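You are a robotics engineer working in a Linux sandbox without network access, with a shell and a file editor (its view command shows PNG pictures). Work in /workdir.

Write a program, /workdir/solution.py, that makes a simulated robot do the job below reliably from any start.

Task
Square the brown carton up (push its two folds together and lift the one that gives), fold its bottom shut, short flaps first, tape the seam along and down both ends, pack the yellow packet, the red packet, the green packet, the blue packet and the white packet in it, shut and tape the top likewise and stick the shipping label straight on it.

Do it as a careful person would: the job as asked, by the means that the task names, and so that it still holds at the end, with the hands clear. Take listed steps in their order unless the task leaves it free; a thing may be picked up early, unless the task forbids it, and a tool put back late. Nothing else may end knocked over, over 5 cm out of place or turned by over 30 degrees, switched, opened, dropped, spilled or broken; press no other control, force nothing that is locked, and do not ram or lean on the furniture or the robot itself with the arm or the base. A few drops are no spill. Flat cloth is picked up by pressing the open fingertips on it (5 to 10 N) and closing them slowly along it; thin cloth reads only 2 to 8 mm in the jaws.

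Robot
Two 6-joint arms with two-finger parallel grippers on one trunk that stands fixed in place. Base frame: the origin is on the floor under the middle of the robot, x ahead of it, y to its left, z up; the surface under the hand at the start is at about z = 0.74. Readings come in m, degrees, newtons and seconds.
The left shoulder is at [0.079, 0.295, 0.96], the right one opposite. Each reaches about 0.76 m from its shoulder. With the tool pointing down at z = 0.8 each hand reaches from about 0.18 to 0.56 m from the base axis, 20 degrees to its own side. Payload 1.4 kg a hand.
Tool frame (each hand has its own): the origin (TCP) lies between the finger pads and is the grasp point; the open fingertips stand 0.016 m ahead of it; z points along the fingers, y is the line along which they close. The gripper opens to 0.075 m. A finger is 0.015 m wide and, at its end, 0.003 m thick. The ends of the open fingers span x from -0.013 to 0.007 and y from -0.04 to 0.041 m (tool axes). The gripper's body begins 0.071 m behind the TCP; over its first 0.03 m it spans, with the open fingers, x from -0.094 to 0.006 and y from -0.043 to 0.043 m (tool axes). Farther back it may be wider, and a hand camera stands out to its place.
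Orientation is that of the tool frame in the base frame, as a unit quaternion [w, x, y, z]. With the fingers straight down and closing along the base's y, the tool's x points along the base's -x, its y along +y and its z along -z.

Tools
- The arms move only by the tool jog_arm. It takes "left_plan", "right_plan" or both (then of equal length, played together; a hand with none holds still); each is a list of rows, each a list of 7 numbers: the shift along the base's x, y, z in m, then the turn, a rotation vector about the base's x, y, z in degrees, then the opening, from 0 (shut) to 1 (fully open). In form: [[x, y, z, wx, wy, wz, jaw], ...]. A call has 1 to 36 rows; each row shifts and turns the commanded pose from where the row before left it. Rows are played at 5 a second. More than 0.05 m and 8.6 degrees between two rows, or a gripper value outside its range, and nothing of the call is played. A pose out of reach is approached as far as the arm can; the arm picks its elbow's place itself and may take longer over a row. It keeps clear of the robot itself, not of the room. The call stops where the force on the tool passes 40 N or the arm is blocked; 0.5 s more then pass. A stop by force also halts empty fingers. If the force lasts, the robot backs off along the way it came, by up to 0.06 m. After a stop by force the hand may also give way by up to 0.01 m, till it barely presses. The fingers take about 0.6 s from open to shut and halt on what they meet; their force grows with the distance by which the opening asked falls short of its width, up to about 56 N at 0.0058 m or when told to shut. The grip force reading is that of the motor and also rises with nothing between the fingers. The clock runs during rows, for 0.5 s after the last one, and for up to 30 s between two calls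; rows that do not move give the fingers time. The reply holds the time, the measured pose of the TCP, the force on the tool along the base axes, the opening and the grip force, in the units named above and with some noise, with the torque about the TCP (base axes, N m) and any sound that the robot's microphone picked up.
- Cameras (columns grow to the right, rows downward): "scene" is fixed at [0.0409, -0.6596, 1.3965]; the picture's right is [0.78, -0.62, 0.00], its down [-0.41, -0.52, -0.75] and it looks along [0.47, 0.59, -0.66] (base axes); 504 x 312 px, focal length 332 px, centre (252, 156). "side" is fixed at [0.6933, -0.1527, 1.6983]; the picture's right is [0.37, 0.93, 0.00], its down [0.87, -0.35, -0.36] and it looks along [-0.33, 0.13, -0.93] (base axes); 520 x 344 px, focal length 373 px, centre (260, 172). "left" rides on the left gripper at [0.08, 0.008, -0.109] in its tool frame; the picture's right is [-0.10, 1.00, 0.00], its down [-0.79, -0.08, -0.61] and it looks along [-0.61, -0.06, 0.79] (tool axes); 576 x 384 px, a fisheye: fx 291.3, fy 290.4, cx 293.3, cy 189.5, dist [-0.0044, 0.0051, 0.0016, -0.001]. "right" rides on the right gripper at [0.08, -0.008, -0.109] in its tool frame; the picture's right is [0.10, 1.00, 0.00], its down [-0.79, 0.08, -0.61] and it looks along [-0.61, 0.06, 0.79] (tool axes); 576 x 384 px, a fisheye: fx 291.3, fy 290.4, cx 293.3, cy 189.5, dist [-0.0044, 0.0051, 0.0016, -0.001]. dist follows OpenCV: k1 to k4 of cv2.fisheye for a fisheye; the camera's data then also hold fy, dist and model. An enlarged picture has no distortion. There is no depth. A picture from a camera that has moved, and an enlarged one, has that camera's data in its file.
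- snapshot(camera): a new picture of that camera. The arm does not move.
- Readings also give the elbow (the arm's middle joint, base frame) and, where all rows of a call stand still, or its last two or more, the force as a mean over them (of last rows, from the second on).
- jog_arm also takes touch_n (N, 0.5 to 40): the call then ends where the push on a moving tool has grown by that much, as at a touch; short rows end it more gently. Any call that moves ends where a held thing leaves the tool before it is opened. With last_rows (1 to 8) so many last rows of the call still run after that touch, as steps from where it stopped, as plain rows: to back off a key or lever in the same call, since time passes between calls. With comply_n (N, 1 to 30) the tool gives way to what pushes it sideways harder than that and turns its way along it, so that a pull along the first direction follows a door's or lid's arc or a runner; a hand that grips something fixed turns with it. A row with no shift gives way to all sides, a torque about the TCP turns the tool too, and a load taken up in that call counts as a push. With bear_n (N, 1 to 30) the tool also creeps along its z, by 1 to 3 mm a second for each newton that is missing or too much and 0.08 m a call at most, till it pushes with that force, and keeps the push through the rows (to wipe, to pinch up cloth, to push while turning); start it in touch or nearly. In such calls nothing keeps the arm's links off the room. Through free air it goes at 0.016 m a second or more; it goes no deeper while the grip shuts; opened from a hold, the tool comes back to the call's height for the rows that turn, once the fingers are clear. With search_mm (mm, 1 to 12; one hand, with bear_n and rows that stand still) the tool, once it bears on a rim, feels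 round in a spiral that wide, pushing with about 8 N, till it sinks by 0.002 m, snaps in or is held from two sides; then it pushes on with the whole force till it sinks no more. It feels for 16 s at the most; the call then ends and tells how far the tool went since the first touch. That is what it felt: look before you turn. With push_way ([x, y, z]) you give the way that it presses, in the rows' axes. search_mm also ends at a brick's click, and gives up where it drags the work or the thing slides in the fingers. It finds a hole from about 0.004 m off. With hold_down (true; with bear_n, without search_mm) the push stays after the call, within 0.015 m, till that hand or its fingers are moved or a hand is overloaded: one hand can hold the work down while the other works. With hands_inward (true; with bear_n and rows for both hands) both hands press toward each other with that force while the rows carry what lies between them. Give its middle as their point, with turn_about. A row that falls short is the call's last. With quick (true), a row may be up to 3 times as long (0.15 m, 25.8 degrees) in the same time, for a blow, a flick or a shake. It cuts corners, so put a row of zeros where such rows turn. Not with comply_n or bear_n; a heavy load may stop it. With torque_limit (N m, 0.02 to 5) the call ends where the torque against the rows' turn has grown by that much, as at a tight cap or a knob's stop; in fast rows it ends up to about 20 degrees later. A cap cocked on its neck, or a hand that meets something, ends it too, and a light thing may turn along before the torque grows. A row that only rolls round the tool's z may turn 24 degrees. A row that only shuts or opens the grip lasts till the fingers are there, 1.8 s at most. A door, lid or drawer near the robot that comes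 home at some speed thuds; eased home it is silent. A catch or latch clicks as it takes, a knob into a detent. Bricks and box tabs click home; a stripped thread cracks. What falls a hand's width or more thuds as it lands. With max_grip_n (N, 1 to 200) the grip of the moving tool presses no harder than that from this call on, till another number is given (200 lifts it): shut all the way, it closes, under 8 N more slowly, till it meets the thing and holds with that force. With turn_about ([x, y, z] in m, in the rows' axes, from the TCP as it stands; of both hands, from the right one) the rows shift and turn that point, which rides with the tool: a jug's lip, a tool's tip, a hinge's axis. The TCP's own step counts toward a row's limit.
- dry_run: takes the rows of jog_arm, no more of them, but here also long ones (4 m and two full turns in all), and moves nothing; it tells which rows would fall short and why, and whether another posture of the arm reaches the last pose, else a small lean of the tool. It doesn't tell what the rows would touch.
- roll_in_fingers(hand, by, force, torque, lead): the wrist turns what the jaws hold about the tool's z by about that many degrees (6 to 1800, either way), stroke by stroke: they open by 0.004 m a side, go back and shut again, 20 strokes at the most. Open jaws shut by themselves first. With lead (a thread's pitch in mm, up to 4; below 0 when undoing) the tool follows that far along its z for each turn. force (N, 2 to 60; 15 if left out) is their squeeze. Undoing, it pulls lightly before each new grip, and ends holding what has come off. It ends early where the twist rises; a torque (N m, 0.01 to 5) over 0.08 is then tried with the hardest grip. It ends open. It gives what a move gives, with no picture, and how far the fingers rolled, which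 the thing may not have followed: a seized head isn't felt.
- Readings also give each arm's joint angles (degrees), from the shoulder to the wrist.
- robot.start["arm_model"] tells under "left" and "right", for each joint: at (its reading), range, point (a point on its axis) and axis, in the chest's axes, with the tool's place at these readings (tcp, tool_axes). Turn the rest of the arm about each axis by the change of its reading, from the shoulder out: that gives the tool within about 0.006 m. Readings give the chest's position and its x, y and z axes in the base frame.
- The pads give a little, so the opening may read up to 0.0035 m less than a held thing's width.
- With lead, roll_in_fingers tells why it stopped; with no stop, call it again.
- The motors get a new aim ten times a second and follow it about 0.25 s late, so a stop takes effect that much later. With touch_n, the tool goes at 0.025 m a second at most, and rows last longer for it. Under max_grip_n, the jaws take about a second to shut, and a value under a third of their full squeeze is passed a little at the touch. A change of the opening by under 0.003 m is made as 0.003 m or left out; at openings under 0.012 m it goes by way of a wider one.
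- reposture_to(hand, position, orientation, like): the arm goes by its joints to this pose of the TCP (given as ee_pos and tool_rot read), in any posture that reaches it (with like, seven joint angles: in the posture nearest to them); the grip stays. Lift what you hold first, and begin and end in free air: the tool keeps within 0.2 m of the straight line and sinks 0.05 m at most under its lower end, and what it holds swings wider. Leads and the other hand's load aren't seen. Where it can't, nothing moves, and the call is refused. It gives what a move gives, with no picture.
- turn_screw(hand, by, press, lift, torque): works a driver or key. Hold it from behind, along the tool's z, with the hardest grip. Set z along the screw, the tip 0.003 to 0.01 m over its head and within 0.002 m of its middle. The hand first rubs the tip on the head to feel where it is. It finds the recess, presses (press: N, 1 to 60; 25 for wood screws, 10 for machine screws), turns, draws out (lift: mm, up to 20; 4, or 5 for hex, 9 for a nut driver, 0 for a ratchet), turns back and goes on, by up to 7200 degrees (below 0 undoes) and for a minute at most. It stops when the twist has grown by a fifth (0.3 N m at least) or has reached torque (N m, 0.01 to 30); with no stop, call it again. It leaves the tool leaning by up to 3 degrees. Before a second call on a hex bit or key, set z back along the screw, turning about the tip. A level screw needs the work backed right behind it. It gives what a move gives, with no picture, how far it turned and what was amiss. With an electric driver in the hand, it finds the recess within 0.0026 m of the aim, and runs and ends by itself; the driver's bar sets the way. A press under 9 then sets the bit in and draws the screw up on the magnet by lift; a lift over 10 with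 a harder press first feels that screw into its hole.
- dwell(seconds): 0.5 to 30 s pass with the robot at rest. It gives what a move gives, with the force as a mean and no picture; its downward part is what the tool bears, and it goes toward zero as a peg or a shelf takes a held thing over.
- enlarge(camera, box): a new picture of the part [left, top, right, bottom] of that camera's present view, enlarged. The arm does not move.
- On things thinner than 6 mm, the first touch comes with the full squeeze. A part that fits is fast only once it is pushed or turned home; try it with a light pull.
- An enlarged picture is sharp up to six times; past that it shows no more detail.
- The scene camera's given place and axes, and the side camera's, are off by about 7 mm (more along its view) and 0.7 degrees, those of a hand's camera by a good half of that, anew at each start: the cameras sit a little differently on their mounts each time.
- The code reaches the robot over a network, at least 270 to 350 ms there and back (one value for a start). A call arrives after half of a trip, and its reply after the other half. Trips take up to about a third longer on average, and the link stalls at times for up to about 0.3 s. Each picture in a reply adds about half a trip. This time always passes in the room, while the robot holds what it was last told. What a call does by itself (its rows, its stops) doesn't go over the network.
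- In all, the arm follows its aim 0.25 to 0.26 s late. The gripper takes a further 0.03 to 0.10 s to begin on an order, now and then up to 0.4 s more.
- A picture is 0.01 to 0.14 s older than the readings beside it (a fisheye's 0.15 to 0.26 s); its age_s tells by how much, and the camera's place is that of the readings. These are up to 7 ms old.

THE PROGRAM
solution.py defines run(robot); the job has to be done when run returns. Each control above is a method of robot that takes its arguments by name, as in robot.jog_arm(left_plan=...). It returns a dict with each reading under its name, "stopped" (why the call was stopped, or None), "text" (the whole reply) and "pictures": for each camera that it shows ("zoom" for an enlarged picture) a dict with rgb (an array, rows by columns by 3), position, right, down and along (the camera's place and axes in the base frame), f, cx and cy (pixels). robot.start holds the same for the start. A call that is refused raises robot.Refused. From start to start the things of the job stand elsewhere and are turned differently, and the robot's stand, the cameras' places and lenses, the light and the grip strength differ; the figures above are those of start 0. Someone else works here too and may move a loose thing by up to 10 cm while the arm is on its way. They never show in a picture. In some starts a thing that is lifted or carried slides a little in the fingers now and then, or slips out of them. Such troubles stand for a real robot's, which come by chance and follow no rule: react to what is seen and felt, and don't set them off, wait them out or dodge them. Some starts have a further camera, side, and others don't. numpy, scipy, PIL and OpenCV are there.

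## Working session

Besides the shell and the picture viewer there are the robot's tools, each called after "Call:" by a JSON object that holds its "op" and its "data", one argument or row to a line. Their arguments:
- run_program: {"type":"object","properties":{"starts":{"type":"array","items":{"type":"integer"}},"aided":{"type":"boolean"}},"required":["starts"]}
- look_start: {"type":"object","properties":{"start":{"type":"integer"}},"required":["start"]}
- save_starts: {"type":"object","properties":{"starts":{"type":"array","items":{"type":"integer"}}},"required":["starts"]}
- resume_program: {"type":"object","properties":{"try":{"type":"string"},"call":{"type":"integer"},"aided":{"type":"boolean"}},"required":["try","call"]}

Start 0 reads:
time_s: 0.0
left_ee_pos: [0.3314, 0.2183, 0.9555]
left_tool_rot: [0.004, 0.006, 1.0, 0.003]
left_ft_force: [0.3, 0.2, -0.2]
left_wrist_torque: [-0.01, 0.01, -0.02]
left_opening: 0.075
left_finger_force: 0.1
left_joint angles: [14.8, 11.5, 0.0, 97.3, 70.7, 90.5, 14.1]
left_elbow: [0.1301, 0.2808, 1.219]
right_ee_pos: [0.2624, -0.0809, 1.0073]
right_tool_rot: [0.003, -0.004, 1.0, 0.002]
right_ft_force: [-0.2, 0.2, 0.2]
right_wrist_torque: [-0.03, 0.02, 0.03]
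right_opening: 0.075
right_finger_force: 0.1
right_joint angles: [41.8, 12.7, 0.0, 84.2, 82.7, 90.1, 41.3]
right_elbow: [0.118, -0.2481, 1.218]
chest position: [0.0001, 0.0001, 0.96]
chest axes: [[1.0, -0.0004, 0.0], [0.0004, 1.0, 0.0], [0.0, 0.0, 1.0]]
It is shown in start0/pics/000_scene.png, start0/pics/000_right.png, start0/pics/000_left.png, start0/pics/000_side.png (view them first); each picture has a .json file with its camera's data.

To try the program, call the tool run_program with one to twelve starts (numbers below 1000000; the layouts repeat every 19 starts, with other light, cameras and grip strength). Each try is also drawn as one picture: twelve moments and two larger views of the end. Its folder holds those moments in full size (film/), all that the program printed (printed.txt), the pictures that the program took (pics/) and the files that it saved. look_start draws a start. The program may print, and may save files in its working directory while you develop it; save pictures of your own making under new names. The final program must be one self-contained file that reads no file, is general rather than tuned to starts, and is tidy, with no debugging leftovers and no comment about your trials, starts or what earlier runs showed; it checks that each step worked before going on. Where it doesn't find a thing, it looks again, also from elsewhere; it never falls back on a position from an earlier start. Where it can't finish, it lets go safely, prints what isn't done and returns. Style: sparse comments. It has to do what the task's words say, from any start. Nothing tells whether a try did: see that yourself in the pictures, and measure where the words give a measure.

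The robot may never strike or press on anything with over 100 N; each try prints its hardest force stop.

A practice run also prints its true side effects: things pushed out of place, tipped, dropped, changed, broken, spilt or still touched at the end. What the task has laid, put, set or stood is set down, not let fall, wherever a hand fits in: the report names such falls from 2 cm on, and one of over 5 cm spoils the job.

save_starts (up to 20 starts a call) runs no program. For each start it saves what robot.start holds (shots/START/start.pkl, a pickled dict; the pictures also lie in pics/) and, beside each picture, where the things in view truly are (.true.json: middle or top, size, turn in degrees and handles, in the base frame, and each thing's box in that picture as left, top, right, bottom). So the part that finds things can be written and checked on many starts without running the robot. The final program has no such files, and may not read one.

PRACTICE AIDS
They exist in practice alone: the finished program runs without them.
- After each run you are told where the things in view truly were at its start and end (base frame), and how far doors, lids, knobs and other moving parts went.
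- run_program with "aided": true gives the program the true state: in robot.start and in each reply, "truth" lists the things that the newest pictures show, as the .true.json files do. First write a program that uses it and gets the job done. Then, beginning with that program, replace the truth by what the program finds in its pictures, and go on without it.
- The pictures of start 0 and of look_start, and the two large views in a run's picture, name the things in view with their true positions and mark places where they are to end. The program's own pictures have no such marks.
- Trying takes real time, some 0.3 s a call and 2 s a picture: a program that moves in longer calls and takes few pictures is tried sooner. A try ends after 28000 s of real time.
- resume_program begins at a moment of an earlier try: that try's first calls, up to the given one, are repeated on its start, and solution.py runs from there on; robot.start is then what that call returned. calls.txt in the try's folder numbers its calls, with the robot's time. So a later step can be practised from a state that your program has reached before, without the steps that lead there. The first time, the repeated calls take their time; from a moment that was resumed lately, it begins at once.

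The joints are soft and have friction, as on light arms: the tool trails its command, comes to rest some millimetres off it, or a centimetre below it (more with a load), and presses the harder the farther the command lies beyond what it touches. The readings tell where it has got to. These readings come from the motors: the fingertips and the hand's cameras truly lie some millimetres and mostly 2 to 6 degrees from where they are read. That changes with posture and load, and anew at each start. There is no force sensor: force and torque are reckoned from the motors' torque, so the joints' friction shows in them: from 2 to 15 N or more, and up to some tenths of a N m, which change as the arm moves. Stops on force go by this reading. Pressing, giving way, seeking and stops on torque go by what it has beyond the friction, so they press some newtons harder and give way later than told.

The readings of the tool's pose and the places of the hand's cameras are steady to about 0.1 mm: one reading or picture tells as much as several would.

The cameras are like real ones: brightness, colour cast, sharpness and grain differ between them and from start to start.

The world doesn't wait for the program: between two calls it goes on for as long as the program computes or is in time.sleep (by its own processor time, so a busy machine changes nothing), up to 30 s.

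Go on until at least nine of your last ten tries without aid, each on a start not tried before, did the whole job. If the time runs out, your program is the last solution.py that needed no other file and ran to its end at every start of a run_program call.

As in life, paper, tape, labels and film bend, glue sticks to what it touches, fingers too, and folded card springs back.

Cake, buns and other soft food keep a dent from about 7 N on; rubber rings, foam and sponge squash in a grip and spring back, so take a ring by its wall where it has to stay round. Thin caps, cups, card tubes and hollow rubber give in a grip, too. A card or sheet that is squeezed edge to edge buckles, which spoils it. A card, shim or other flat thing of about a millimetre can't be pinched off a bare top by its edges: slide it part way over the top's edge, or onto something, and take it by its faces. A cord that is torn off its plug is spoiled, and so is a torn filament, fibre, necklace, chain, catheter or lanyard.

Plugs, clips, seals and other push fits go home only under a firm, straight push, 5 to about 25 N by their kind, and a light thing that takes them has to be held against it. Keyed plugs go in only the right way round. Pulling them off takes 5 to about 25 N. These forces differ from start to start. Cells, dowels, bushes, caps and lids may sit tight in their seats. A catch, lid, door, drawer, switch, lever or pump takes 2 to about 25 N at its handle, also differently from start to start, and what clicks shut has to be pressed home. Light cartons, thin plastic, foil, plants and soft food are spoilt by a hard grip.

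```bash
cd /workdir; ls -laR . | head -50; nproc; free -g; python3 -V; cat start0/pics/*.json
```

```text
.:
total 16
drwxr-xr-x  4 agent agent 4096 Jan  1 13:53 .
drwxr-xr-x 22 root  root  4096 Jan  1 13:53 ..
drwxr-xr-x  2 agent agent 4096 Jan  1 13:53 pics
drwxr-xr-x  3 agent agent 4096 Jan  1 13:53 start0

./pics:
total 8
drwxr-xr-x 2 agent agent 4096 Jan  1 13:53 .
drwxr-xr-x 4 agent agent 4096 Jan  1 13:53 ..

./start0:
total 12
drwxr-xr-x 3 agent agent 4096 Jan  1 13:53 .
drwxr-xr-x 4 agent agent 4096 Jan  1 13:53 ..
drwxr-xr-x 2 agent agent 4096 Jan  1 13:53 pics

./start0/pics:
total 1236
drwxr-xr-x 2 agent agent   4096 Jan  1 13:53 .
drwxr-xr-x 3 agent agent   4096 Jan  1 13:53 ..
-rw-r--r-- 1 agent agent    273 Jan  1  1970 000_left.json
-rw-r--r-- 1 agent agent 373819 Jan  1  1970 000_left.png
-rw-r--r-- 1 agent agent    271 Jan  1  1970 000_right.json
-rw-r--r-- 1 agent agent 305247 Jan  1  1970 000_right.png
-rw-r--r-- 1 agent agent    199 Jan  1  1970 000_scene.json
-rw-r--r-- 1 agent agent 279596 Jan  1  1970 000_scene.png
-rw-r--r-- 1 agent agent    198 Jan  1  1970 000_side.json
-rw-r--r-- 1 agent agent 273169 Jan  1  1970 000_side.png
2
               total        used        free      shared  buff/cache   available
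Mem:               3           0           3           0           0           3
Swap:              0           0           0
Python 3.13.15
{"position": [0.2504, 0.2258, 1.0647], "right": [0.1108, 0.9938, 0.0053], "down": [0.7795, -0.0902, 0.62], "along": [0.6166, -0.0646, -0.7846], "f": 291.3, "cx": 293.3, "cy": 189.5, "fy": 290.4, "dist": [-0.0044, 0.0051, 0.0016, -0.001], "model": "fisheye", "age_s": 0.226}{"position": [0.1816, -0.0897, 1.117], "right": [-0.1038, 0.9946, 0.001], "down": [0.7818, 0.081, 0.6182], "along": [0.6148, 0.0649, -0.786], "f": 291.3, "cx": 293.3, "cy": 189.5, "fy": 290.4, "dist": [-0.0044, 0.0051, 0.0016, -0.001], "model": "fisheye", "age_s": 0.203}{"position": [0.0409, -0.6596, 1.3965], "right": [0.7823, -0.6229, 0.0], "down": [-0.4132, -0.5188, -0.7484], "along": [0.4662, 0.5855, -0.6632], "f": 332.1, "cx": 252.0, "cy": 156.0, "age_s": 0.113}{"position": [0.6933, -0.1527, 1.6983], "right": [0.3713, 0.9285, 0.0], "down": [0.8661, -0.3463, -0.3604], "along": [-0.3346, 0.1338, -0.9328], "f": 373.2, "cx": 260.0, "cy": 172.0, "age_s": 0.105}
```

View /workdir/start0/pics/000_scene.png

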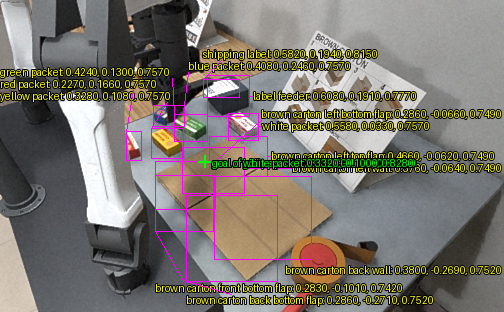

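View /workdir/start0/pics/000_side.png

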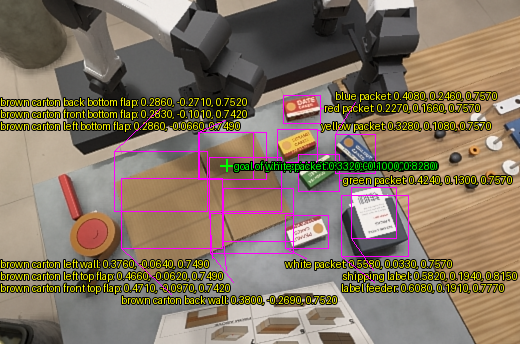

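View /workdir/start0/pics/000_left.png

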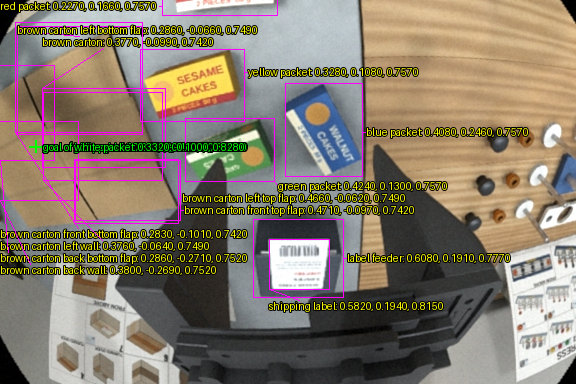

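View /workdir/start0/pics/000_right.png

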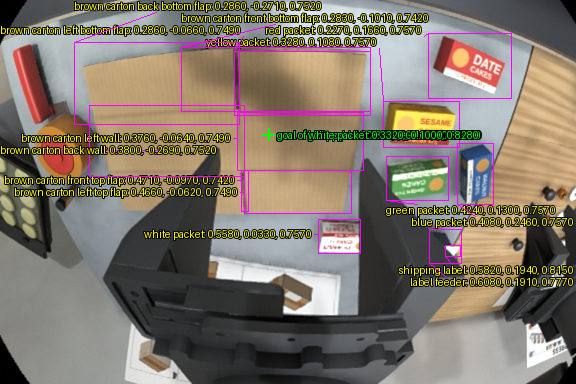

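Call:
{"op": "save_starts", "data": {
  "starts": [0,1,2,3,4,5,6,7,8,9,10,11,12,13,14,15,16,17,18]
}}

```text
shots/0: start.pkl, pics/000_scene.true.json, pics/000_right.true.json, pics/000_left.true.json, pics/000_side.true.json
shots/1: start.pkl, pics/000_scene.true.json, pics/000_right.true.json, pics/000_left.true.json, pics/000_side.true.json
shots/2: start.pkl, pics/000_scene.true.json, pics/000_right.true.json, pics/000_left.true.json, pics/000_side.true.json
shots/3: start.pkl, pics/000_scene.true.json, pics/000_right.true.json, pics/000_left.true.json, pics/000_side.true.json
shots/4: start.pkl, pics/000_scene.true.json, pics/000_right.true.json, pics/000_left.true.json, pics/000_side.true.json
shots/5: start.pkl, pics/000_scene.true.json, pics/000_right.true.json, pics/000_left.true.json, pics/000_side.true.json
shots/6: start.pkl, pics/000_scene.true.json, pics/000_right.true.json, pics/000_left.true.json, pics/000_side.true.json
shots/7: start.pkl, pics/000_scene.true.json, pics/000_right.true.json, pics/000_left.true.json, pics/000_side.true.json
shots/8: start.pkl, pics/000_scene.true.json, pics/000_right.true.json, pics/000_left.true.json, pics/000_side.true.json
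shots/9: start.pkl, pics/000_scene.true.json, pics/000_right.true.json, pics/000_left.true.json, pics/000_side.true.json
shots/10: start.pkl, pics/000_scene.true.json, pics/000_right.true.json, pics/000_left.true.json, pics/000_side.true.json
shots/11: start.pkl, pics/000_scene.true.json, pics/000_right.true.json, pics/000_left.true.json, pics/000_side.true.json
shots/12: start.pkl, pics/000_scene.true.json, pics/000_right.true.json, pics/000_left.true.json, pics/000_side.true.json
shots/13: start.pkl, pics/000_scene.true.json, pics/000_right.true.json, pics/000_left.true.json, pics/000_side.true.json
shots/14: start.pkl, pics/000_scene.true.json, pics/000_right.true.json, pics/000_left.true.json, pics/000_side.true.json
shots/15: start.pkl, pics/000_scene.true.json, pics/000_right.true.json, pics/000_left.true.json, pics/000_side.true.json
shots/16: start.pkl, pics/000_scene.true.json, pics/000_right.true.json, pics/000_left.true.json, pics/000_side.true.json
shots/17: start.pkl, pics/000_scene.true.json, pics/000_right.true.json, pics/000_left.true.json, pics/000_side.true.json
shots/18: start.pkl, pics/000_scene.true.json, pics/000_right.true.json, pics/000_left.true.json, pics/000_side.true.json
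```

```bash
cd /workdir; ls -R shots/0; for c in scene side left right; do echo == $c; cat shots/0/pics/000_$c.true.json; echo; done | head -300; python3 -c "
import pickle
d=pickle.load(open('shots/0/start.pkl','rb'))
for k,v in d.items():
    if k=='pictures':
        for c,p in v.items(): print(c,{a:(b if a!='rgb' else b.shape) for a,b in p.items()})
    else: print(k,v)
"; pip list 2>/dev/null
```

```text
shots/0:
pics
start.pkl

shots/0/pics:
000_left.json
000_left.png
000_left.true.json
000_right.json
000_right.png
000_right.true.json
000_scene.json
000_scene.png
000_scene.true.json
000_side.json
000_side.png
000_side.true.json
== scene
{"time_s": 0.0, "things": [{"name": "brown carton", "centre": [0.377, -0.099, 0.742], "size": [0.24, 0.101, 0.004], "yaw": -89.0, "tilt": 0, "foot_top_z": [0.74, 0.743]}, {"name": "yellow packet", "centre": [0.328, 0.108, 0.757], "size": [0.095, 0.05, 0.034], "yaw": 93.0, "tilt": 0, "foot_top_z": [0.74, 0.774], "box": [151, 128, 183, 158]}, {"name": "brown carton inside", "top": [0.332, -0.1, 0.828], "size": [0.228, 0.158], "yaw": -89.0}, {"name": "red packet", "centre": [0.227, 0.166, 0.757], "size": [0.095, 0.05, 0.034], "yaw": 83.0, "tilt": 0, "foot_top_z": [0.74, 0.774], "box": [126, 131, 141, 160]}, {"name": "green packet", "centre": [0.424, 0.13, 0.757], "size": [0.095, 0.05, 0.034], "yaw": -78.0, "tilt": 0, "foot_top_z": [0.74, 0.774], "box": [174, 114, 207, 141]}, {"name": "blue packet", "centre": [0.408, 0.246, 0.757], "size": [0.095, 0.05, 0.034], "yaw": 23.0, "tilt": 0, "foot_top_z": [0.74, 0.774], "box": [153, 105, 184, 126]}, {"name": "white packet", "centre": [0.558, 0.033, 0.757], "size": [0.095, 0.05, 0.034], "yaw": -92.0, "tilt": 0, "foot_top_z": [0.74, 0.774], "box": [228, 113, 258, 140]}, {"name": "shipping label",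 "centre": [0.582, 0.194, 0.815], "size": [0.076, 0.114, 0.0], "yaw": -97.0, "tilt": 0, "foot_top_z": [0.814, 0.816], "box": [203, 79, 239, 97]}, {"name": "brown carton left bottom flap", "centre": [0.286, -0.066, 0.749], "handles": [[0.252, -0.094, 0.75]], "moves": "turns", "axis": [0.02, -1.0, 0.03], "pivot": [0.329, -0.065, 0.749], "now": 0.0, "shut_open": [90.0, 0.0], "box": [155, 161, 215, 209]}, {"name": "brown carton front bottom flap", "centre": [0.283, -0.101, 0.742], "handles": [[0.248, -0.063, 0.742]], "moves": "turns", "axis": [-0.02, 1.0, 0.0], "pivot": [0.326, -0.1, 0.742], "now": 0.0, "shut_open": [90.0, 0.0], "box": [155, 175, 213, 231]}, {"name": "brown carton left wall", "centre": [0.376, -0.064, 0.749], "moves": "turns", "axis": [-1.0, -0.02, 0.0], "pivot": [0.378, -0.149, 0.75], "now": 2.0, "shut_open": [90.0, 0.0], "box": [182, 147, 244, 193]}, {"name": "brown carton back bottom flap", "centre": [0.286, -0.271, 0.752], "handles": [[0.253, -0.311, 0.752]], "moves": "turns", "axis": [0.02, -1.0, 0.0], "pivot": [0.33, -0.27, 0.752], "now": 0.0, "shut_open": [90.0, 0.0], "box": [186, 195, 277, 281]}, {"name": "brown carton left top flap", "centre": [0.466, -0.062, 0.749], "handles": [[0.501, -0.062, 0.749]], "moves": "turns", "axis": [-0.02, 1.0, -0.03], "pivot": [0.423, -0.063, 0.749], "now": 0.0, "shut_open": [90.0, 0.0], "box": [209, 136, 267, 176]}, {"name": "label feeder", "centre": [0.608, 0.191, 0.777], "size": [0.12, 0.118, 0.075], "yaw": -97.0, "tilt": 0, "foot_top_z": [0.74, 0.815], "box": [207, 75, 249, 116]}, {"name": "brown carton front top flap", "centre": [0.471, -0.097, 0.742], "handles": [[0.506, -0.097, 0.742]], "moves": "turns", "axis": [0.02, -1.0, 0.0], "pivot": [0.428, -0.098, 0.742], "now": 0.0, "shut_open": [90.0, 0.0]}, {"name":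 "brown carton back wall", "centre": [0.38, -0.269, 0.752], "moves": "turns", "axis": [-1.0, -0.02, 0.0], "pivot": [0.383, -0.389, 0.75], "now": 178.0, "shut_open": [90.0, 0.0], "box": [214, 176, 311, 259]}]}
== side
{"time_s": 0.0, "things": [{"name": "brown carton", "centre": [0.377, -0.099, 0.742], "size": [0.24, 0.101, 0.004], "yaw": -89.0, "tilt": 0, "foot_top_z": [0.74, 0.743]}, {"name": "yellow packet", "centre": [0.328, 0.108, 0.757], "size": [0.095, 0.05, 0.034], "yaw": 93.0, "tilt": 0, "foot_top_z": [0.74, 0.774], "box": [277, 129, 317, 162]}, {"name": "brown carton inside", "top": [0.332, -0.1, 0.828], "size": [0.228, 0.158], "yaw": -89.0}, {"name": "red packet", "centre": [0.227, 0.166, 0.757], "size": [0.095, 0.05, 0.034], "yaw": 83.0, "tilt": 0, "foot_top_z": [0.74, 0.774], "box": [283, 95, 320, 123]}, {"name": "green packet", "centre": [0.424, 0.13, 0.757], "size": [0.095, 0.05, 0.034], "yaw": -78.0, "tilt": 0, "foot_top_z": [0.74, 0.774], "box": [298, 154, 339, 191]}, {"name": "blue packet", "centre": [0.408, 0.246, 0.757], "size": [0.095, 0.05, 0.034], "yaw": 23.0, "tilt": 0, "foot_top_z": [0.74, 0.774], "box": [335, 134, 375, 173]}, {"name": "white packet", "centre": [0.558, 0.033, 0.757], "size": [0.095, 0.05, 0.034], "yaw": -92.0, "tilt": 0, "foot_top_z": [0.74, 0.774], "box": [285, 215, 328, 248]}, {"name": "shipping label", "centre": [0.582, 0.194, 0.815], "size": [0.076, 0.114, 0.0], "yaw": -97.0, "tilt": 0, "foot_top_z": [0.814, 0.816], "box": [351, 187, 396, 238]}, {"name": "brown carton left bottom flap", "centre": [0.286, -0.066, 0.749], "handles": [[0.252, -0.094, 0.75]], "moves": "turns", "axis": [0.02, -1.0, 0.03], "pivot": [0.329, -0.065, 0.749], "now": 0.0, "shut_open": [90.0, 0.0], "box": [199, 132, 266, 179]}, {"name": "brown carton front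 bottom flap", "centre": [0.283, -0.101, 0.742], "handles": [[0.248, -0.063, 0.742]], "moves": "turns", "axis": [-0.02, 1.0, 0.0], "pivot": [0.326, -0.1, 0.742], "now": 0.0, "shut_open": [90.0, 0.0], "box": [198, 132, 253, 179]}, {"name": "brown carton left wall", "centre": [0.376, -0.064, 0.749], "moves": "turns", "axis": [-1.0, -0.02, 0.0], "pivot": [0.378, -0.149, 0.75], "now": 2.0, "shut_open": [90.0, 0.0], "box": [209, 157, 281, 211]}, {"name": "brown carton back bottom flap", "centre": [0.286, -0.271, 0.752], "handles": [[0.253, -0.311, 0.752]], "moves": "turns", "axis": [0.02, -1.0, 0.0], "pivot": [0.33, -0.27, 0.752], "now": 0.0, "shut_open": [90.0, 0.0], "box": [114, 151, 207, 211]}, {"name": "brown carton left top flap", "centre": [0.466, -0.062, 0.749], "handles": [[0.501, -0.062, 0.749]], "moves": "turns", "axis": [-0.02, 1.0, -0.03], "pivot": [0.423, -0.063, 0.749], "now": 0.0, "shut_open": [90.0, 0.0], "box": [223, 188, 293, 241]}, {"name": "label feeder", "centre": [0.608, 0.191, 0.777], "size": [0.12, 0.118, 0.075], "yaw": -97.0, "tilt": 0, "foot_top_z": [0.74, 0.815], "box": [341, 195, 408, 256]}, {"name": "brown carton front top flap", "centre": [0.471, -0.097, 0.742], "handles": [[0.506, -0.097, 0.742]], "moves": "turns", "axis": [0.02, -1.0, 0.0], "pivot": [0.428, -0.098, 0.742], "now": 0.0, "shut_open": [90.0, 0.0], "box": [210, 213, 293, 253]}, {"name": "brown carton back wall", "centre": [0.38, -0.269, 0.752], "moves": "turns", "axis": [-1.0, -0.02, 0.0], "pivot": [0.383, -0.389, 0.75], "now": 178.0, "shut_open": [90.0, 0.0], "box": [121, 178, 222, 248]}]}
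== left
{"time_s": 0.0, "things": [{"name": "brown carton", "centre": [0.377, -0.099, 0.742], "size": [0.24, 0.101, 0.004], "yaw": -89.0, "tilt": 0, "foot_top_z": [0.74, 0.743], "box": [42, 88, 165, 167]}, {"name": "yellow packet", "centre": [0.328, 0.108, 0.757], "size": [0.095, 0.05, 0.034], "yaw": 93.0, "tilt": 0, "foot_top_z": [0.74, 0.774], "box": [140, 49, 244, 121]}, {"name": "brown carton inside", "top": [0.332, -0.1, 0.828], "size": [0.228, 0.158], "yaw": -89.0}, {"name": "red packet", "centre": [0.227, 0.166, 0.757], "size": [0.095, 0.05, 0.034], "yaw": 83.0, "tilt": 0, "foot_top_z": [0.74, 0.774], "box": [162, -47, 277, 15]}, {"name": "green packet", "centre": [0.424, 0.13, 0.757], "size": [0.095, 0.05, 0.034], "yaw": -78.0, "tilt": 0, "foot_top_z": [0.74, 0.774], "box": [185, 118, 274, 181]}, {"name": "blue packet", "centre": [0.408, 0.246, 0.757], "size": [0.095, 0.05, 0.034], "yaw": 23.0, "tilt": 0, "foot_top_z": [0.74, 0.774], "box": [285, 83, 362, 176]}, {"name": "white packet", "centre": [0.558, 0.033, 0.757], "size": [0.095, 0.05, 0.034], "yaw": -92.0, "tilt": 0, "foot_top_z": [0.74, 0.774]}, {"name": "shipping label", "centre": [0.582, 0.194, 0.815], "size": [0.076, 0.114, 0.0], "yaw": -97.0, "tilt": 0, "foot_top_z": [0.814, 0.816], "box": [269, 239, 329, 289]}, {"name": "brown carton left bottom flap", "centre": [0.286, -0.066, 0.749], "handles": [[0.252, -0.094, 0.75]], "moves": "turns", "axis": [0.02, -1.0, 0.03], "pivot": [0.329, -0.065, 0.749], "now": 0.0, "shut_open": [90.0, 0.0], "box": [17, 26, 142, 134]}, {"name": "brown carton front bottom flap", "centre": [0.283, -0.101, 0.742], "handles": [[0.248, -0.063, 0.742]], "moves": "turns", "axis": [-0.02, 1.0, 0.0], "pivot": [0.326, -0.1, 0.742], "now": 0.0, "shut_open": [90.0, 0.0], "box": [15, 22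, 142, 132]}, {"name": "brown carton left wall", "centre": [0.376, -0.064, 0.749], "moves": "turns", "axis": [-1.0, -0.02, 0.0], "pivot": [0.378, -0.149, 0.75], "now": 2.0, "shut_open": [90.0, 0.0], "box": [43, 92, 162, 180]}, {"name": "brown carton back bottom flap", "centre": [0.286, -0.271, 0.752], "handles": [[0.253, -0.311, 0.752]], "moves": "turns", "axis": [0.02, -1.0, 0.0], "pivot": [0.33, -0.27, 0.752], "now": 0.0, "shut_open": [90.0, 0.0], "box": [-37, 65, 54, 160]}, {"name": "brown carton left top flap", "centre": [0.466, -0.062, 0.749], "handles": [[0.501, -0.062, 0.749]], "moves": "turns", "axis": [-0.02, 1.0, -0.03], "pivot": [0.423, -0.063, 0.749], "now": 0.0, "shut_open": [90.0, 0.0], "box": [74, 159, 178, 223]}, {"name": "label feeder", "centre": [0.608, 0.191, 0.777], "size": [0.12, 0.118, 0.075], "yaw": -97.0, "tilt": 0, "foot_top_z": [0.74, 0.815], "box": [253, 219, 343, 297]}, {"name": "brown carton front top flap", "centre": [0.471, -0.097, 0.742], "handles": [[0.506, -0.097, 0.742]], "moves": "turns", "axis": [0.02, -1.0, 0.0], "pivot": [0.428, -0.098, 0.742], "now": 0.0, "shut_open": [90.0, 0.0], "box": [75, 160, 180, 220]}, {"name": "brown carton back wall", "centre": [0.38, -0.269, 0.752], "moves": "turns", "axis": [-1.0, -0.02, 0.0], "pivot": [0.383, -0.389, 0.75], "now": 178.0, "shut_open": [90.0, 0.0], "box": [-18, 121, 78, 200]}]}
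== right
{"time_s": 0.0, "things": [{"name": "brown carton", "centre": [0.377, -0.099, 0.742], "size": [0.24, 0.101, 0.004], "yaw": -89.0, "tilt": 0, "foot_top_z": [0.74, 0.743]}, {"name": "yellow packet", "centre": [0.328, 0.108, 0.757], "size": [0.095, 0.05, 0.034], "yaw": 93.0, "tilt": 0, "foot_top_z": [0.74, 0.774], "box": [383, 101, 459, 147]}, {"name": "brown carton inside", "top": [0.332, -0.1, 0.828], "size": [0.228, 0.158], "yaw": -89.0}, {"name": "red packet", "centre": [0.227, 0.166, 0.757], "size": [0.095, 0.05, 0.034], "yaw": 83.0, "tilt": 0, "foot_top_z": [0.74, 0.774], "box": [428, 33, 511, 98]}, {"name": "green packet", "centre": [0.424, 0.13, 0.757], "size": [0.095, 0.05, 0.034], "yaw": -78.0, "tilt": 0, "foot_top_z": [0.74, 0.774], "box": [386, 156, 448, 200]}, {"name": "blue packet", "centre": [0.408, 0.246, 0.757], "size": [0.095, 0.05, 0.034], "yaw": 23.0, "tilt": 0, "foot_top_z": [0.74, 0.774], "box": [457, 143, 493, 204]}, {"name": "white packet", "centre": [0.558, 0.033, 0.757], "size": [0.095, 0.05, 0.034], "yaw": -92.0, "tilt": 0, "foot_top_z": [0.74, 0.774], "box": [318, 219, 360, 253]}, {"name": "shipping label", "centre": [0.582, 0.194, 0.815], "size": [0.076, 0.114, 0.0], "yaw": -97.0, "tilt": 0, "foot_top_z": [0.814, 0.816], "box": [445, 245, 460, 256]}, {"name": "brown carton left bottom flap", "centre": [0.286, -0.066, 0.749], "handles": [[0.252, -0.094, 0.75]], "moves": "turns", "axis": [0.02, -1.0, 0.03], "pivot": [0.329, -0.065, 0.749], "now": 0.0, "shut_open": [90.0, 0.0], "box": [234, 51, 370, 115]}, {"name": "brown carton front bottom flap", "centre": [0.283, -0.101, 0.742], "handles": [[0.248, -0.063, 0.742]], "moves": "turns", "axis": [-0.02, 1.0, 0.0], "pivot": [0.326, -0.1, 0.742], "now": 0.0, "shut_open": [90.0, 0.0], "box": [181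, 47, 370, 111]}, {"name": "brown carton left wall", "centre": [0.376, -0.064, 0.749], "moves": "turns", "axis": [-1.0, -0.02, 0.0], "pivot": [0.378, -0.149, 0.75], "now": 2.0, "shut_open": [90.0, 0.0], "box": [237, 112, 363, 170]}, {"name": "brown carton back bottom flap", "centre": [0.286, -0.271, 0.752], "handles": [[0.253, -0.311, 0.752]], "moves": "turns", "axis": [0.02, -1.0, 0.0], "pivot": [0.33, -0.27, 0.752], "now": 0.0, "shut_open": [90.0, 0.0], "box": [74, 42, 239, 124]}, {"name": "brown carton left top flap", "centre": [0.466, -0.062, 0.749], "handles": [[0.501, -0.062, 0.749]], "moves": "turns", "axis": [-0.02, 1.0, -0.03], "pivot": [0.423, -0.063, 0.749], "now": 0.0, "shut_open": [90.0, 0.0], "box": [244, 170, 351, 213]}, {"name": "label feeder", "centre": [0.608, 0.191, 0.777], "size": [0.12, 0.118, 0.075], "yaw": -97.0, "tilt": 0, "foot_top_z": [0.74, 0.815], "box": [429, 229, 461, 263]}, {"name": "brown carton front top flap", "centre": [0.471, -0.097, 0.742], "handles": [[0.506, -0.097, 0.742]], "moves": "turns", "axis": [0.02, -1.0, 0.0], "pivot": [0.428, -0.098, 0.742], "now": 0.0, "shut_open": [90.0, 0.0], "box": [241, 170, 248, 211]}, {"name": "brown carton back wall", "centre": [0.38, -0.269, 0.752], "moves": "turns", "axis": [-1.0, -0.02, 0.0], "pivot": [0.383, -0.389, 0.75], "now": 178.0, "shut_open": [90.0, 0.0], "box": [89, 105, 244, 176]}]}
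stopped None
text time_s: 0.0
left_ee_pos: [0.3314, 0.2183, 0.9555]
left_tool_rot: [0.004, 0.006, 1.0, 0.003]
left_ft_force: [0.3, 0.2, -0.2]
left_wrist_torque: [-0.01, 0.01, -0.02]
left_opening: 0.075
left_finger_force: 0.1
left_joint angles: [14.8, 11.5, 0.0, 97.3, 70.7, 90.5, 14.1]
left_elbow: [0.1301, 0.2808, 1.219]
right_ee_pos: [0.2624, -0.0809, 1.0073]
right_tool_rot: [0.003, -0.004, 1.0, 0.002]
right_ft_force: [-0.2, 0.2, 0.2]
right_wrist_torque: [-0.03, 0.02, 0.03]
right_opening: 0.075
right_finger_force: 0.1
right_joint angles: [41.8, 12.7, 0.0, 84.2, 82.7, 90.1, 41.3]
right_elbow: [0.118, -0.2481, 1.218]
chest position: [0.0001, 0.0001, 0.96]
chest axes: [[1.0, -0.0004, 0.0], [0.0004, 1.0, 0.0], [0.0, 0.0, 1.0]]
time_s 0.0
left_ee_pos [0.3314, 0.2183, 0.9555]
left_tool_rot [0.004, 0.006, 1.0, 0.003]
left_ft_force [0.3, 0.2, -0.2]
left_wrist_torque [-0.01, 0.01, -0.02]
left_opening 0.075
left_finger_force 0.1
left_joint angles [14.8, 11.5, 0.0, 97.3, 70.7, 90.5, 14.1]
left_elbow [0.1301, 0.2808, 1.219]
right_ee_pos [0.2624, -0.0809, 1.0073]
right_tool_rot [0.003, -0.004, 1.0, 0.002]
right_ft_force [-0.2, 0.2, 0.2]
right_wrist_torque [-0.03, 0.02, 0.03]
right_opening 0.075
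right_finger_force 0.1
right_joint angles [41.8, 12.7, 0.0, 84.2, 82.7, 90.1, 41.3]
right_elbow [0.118, -0.2481, 1.218]
chest position [0.0001, 0.0001, 0.96]
chest axes [[1.0, -0.0004, 0.0], [0.0004, 1.0, 0.0], [0.0, 0.0, 1.0]]
scene {'position': array([ 0.0409, -0.6596,  1.3965]), 'right': array([ 0.7823, -0.6229,  0.    ]), 'down': array([-0.4132, -0.5188, -0.7484]), 'along': array([ 0.4662,  0.5855, -0.6632]), 'f': 332.1, 'cx': 252.0, 'cy': 156.0, 'age_s': 0.113, 'rgb': (312, 504, 3)}
right {'position': array([ 0.1816, -0.0897,  1.117 ]), 'right': array([-0.1038,  0.9946,  0.001 ]), 'down': array([0.7818, 0.081 , 0.6182]), 'along': array([ 0.6148,  0.0649, -0.786 ]), 'f': 291.3, 'cx': 293.3, 'cy': 189.5, 'fy': 290.4, 'dist': array([-0.0044,  0.0051,  0.0016, -0.001 ]), 'model': 'fisheye', 'age_s': 0.203, 'rgb': (384, 576, 3)}
left {'position': array([0.2504, 0.2258, 1.0647]), 'right': array([0.1108, 0.9938, 0.0053]), 'down': array([ 0.7795, -0.0902,  0.62  ]), 'along': array([ 0.6166, -0.0646, -0.7846]), 'f': 291.3, 'cx': 293.3, 'cy': 189.5, 'fy': 290.4, 'dist': array([-0.0044,  0.0051,  0.0016, -0.001 ]), 'model': 'fisheye', 'age_s': 0.226, 'rgb': (384, 576, 3)}
side {'position': array([ 0.6933, -0.1527,  1.6983]), 'right': array([0.3713, 0.9285, 0.    ]), 'down': array([ 0.8661, -0.3463, -0.3604]), 'along': array([-0.3346,  0.1338, -0.9328]), 'f': 373.2, 'cx': 260.0, 'cy': 172.0, 'age_s': 0.105, 'rgb': (344, 520, 3)}
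arm_model {'left': {'at': [14.8, 11.51, 0.0, 97.35, 70.7, 90.48, 14.14], 'range': [[-148.0, 173.0], [-88.0, 118.0], [0.0, 0.0], [2.0, 175.0], [-88.0, 88.0], [2.0, 178.0], [-118.0, 118.0]], 'point': [[0.06, 0.3, -0.0409], [0.0793, 0.2949, 0.0], [0.0793, 0.2949, 0.0], [0.1303, 0.2814, 0.2587], [0.3732, 0.2172, 0.2363], [0.4119, 0.207, 0.1626], [0.3741, 0.2173, 0.127]], 'axis': [[0.0, 0.0, -1.0], [0.2554, 0.9668, 0.0], [0.0, 0.0, 0.0], [0.2554, 0.9668, 0.0], [0.2554, 0.9668, 0.0], [0.9668, -0.2554, 0.0077], [-0.0096, -0.0061, 0.9999]], 'slides': [False, False, False, False, False, False, False], 'tcp': [0.3313, 0.2186, -0.0045], 'tool_axes': [[-0.9999, 0.0114, -0.0095], [0.0113, 0.9999, 0.0062], [0.0096, 0.0061, -0.9999]]}, 'right': {'at': [41.77, 12.67, 0.0, 84.18, 82.7, 90.11, 41.29], 'range': [[-148.0, 173.0], [-88.0, 118.0], [0.0, 0.0], [2.0, 175.0], [-88.0, 88.0], [2.0, 178.0], [-118.0, 118.0]], 'point': [[0.06, -0.3, -0.0409], [0.0749, -0.2867, 0.0], [0.0749, -0.2867, 0.0], [0.1181, -0.2481, 0.2576], [0.3048, -0.0813, 0.2879], [0.3348, -0.0546, 0.2142], [0.3055, -0.0808, 0.1786]], 'axis': [[0.0, 0.0, 1.0], [-0.6661, 0.7458, 0.0], [0.0, 0.0, 0.0], [-0.6661, 0.7458, 0.0], [-0.6661, 0.7458, 0.0], [-0.7458, -0.6661, -0.0078], [0.0071, 0.0038, -1.0]], 'slides': [False, False, False, False, False, False, False], 'tcp': [0.2625, -0.0807, 0.0473], 'tool_axes': [[-0.9999, -0.0084, -0.0071], [-0.0084, 1.0, 0.0038], [0.0071, 0.0038, -1.0]]}}
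```

```bash
cd /workdir; python3 -c "
import numpy, scipy, cv2, PIL; print(numpy.__version__, scipy.__version__, cv2.__version__, PIL.__version__)
import importlib
for m in ['matplotlib','mujoco','sklearn','torch','skimage','numba']:
    try: importlib.import_module(m); print(m,'ok')
    except Exception as e: print(m,'no')
"; which gcc g++ cc; mkdir -p w; cat > w/mont.py <<'E'
import sys, numpy as np
from PIL import Image, ImageDraw
def mont(files, out, cols=3, w=None, labels=None):
    ims=[Image.open(f).convert('RGB') if isinstance(f,str) else Image.fromarray(f) for f in files]
    if w: ims=[i.resize((w,int(i.height*w/i.width)),Image.LANCZOS) for i in ims]
    W=max(i.width for i in ims); H=max(i.height for i in ims)
    rows=(len(ims)+cols-1)//cols
    M=Image.new('RGB',(W*cols,H*rows))
    d=ImageDraw.Draw(M)
    for k,i in enumerate(ims):
        M.paste(i,((k%cols)*W,(k//cols)*H))
        lab=labels[k] if labels else (files[k].split('/')[-1] if isinstance(files[k],str) else str(k))
        d.rectangle([(k%cols)*W,(k//cols)*H,(k%cols)*W+6*len(lab)+4,(k//cols)*H+12],fill=(0,0,0))
        d.text(((k%cols)*W+2,(k//cols)*H),lab,fill=(255,255,0))
    M.save(out)
if __name__=='__main__':
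    out=sys.argv[1]; cols=int(sys.argv[2]); w=int(sys.argv[3]) or None
    mont(sys.argv[4:],out,cols,w)
E
python3 -c "
import sys; sys.path.insert(0,'w')
from mont import mont
mont(['shots/%d/pics/000_side.png'%i for i in range(9)],'w/a.png',3,labels=[str(i) for i in range(9)])
mont(['shots/%d/pics/000_side.png'%i for i in range(9,19)],'w/b.png',3,labels=[str(i) for i in range(9,19)])
mont(['shots/%d/pics/000_scene.png'%i for i in range(12)],'w/c.png',3,labels=[str(i) for i in range(12)])
"
```

```text
2.3.5 1.16.1 4.12.0 12.3.0
matplotlib no
mujoco ok
sklearn no
torch no
skimage no
numba nowhich: no gcc in (/usr/local/sbin:/usr/local/bin:/usr/sbin:/usr/bin:/sbin:/bin)
which: no g++ in (/usr/local/sbin:/usr/local/bin:/usr/sbin:/usr/bin:/sbin:/bin)
which: no cc in (/usr/local/sbin:/usr/local/bin:/usr/sbin:/usr/bin:/sbin:/bin)
```

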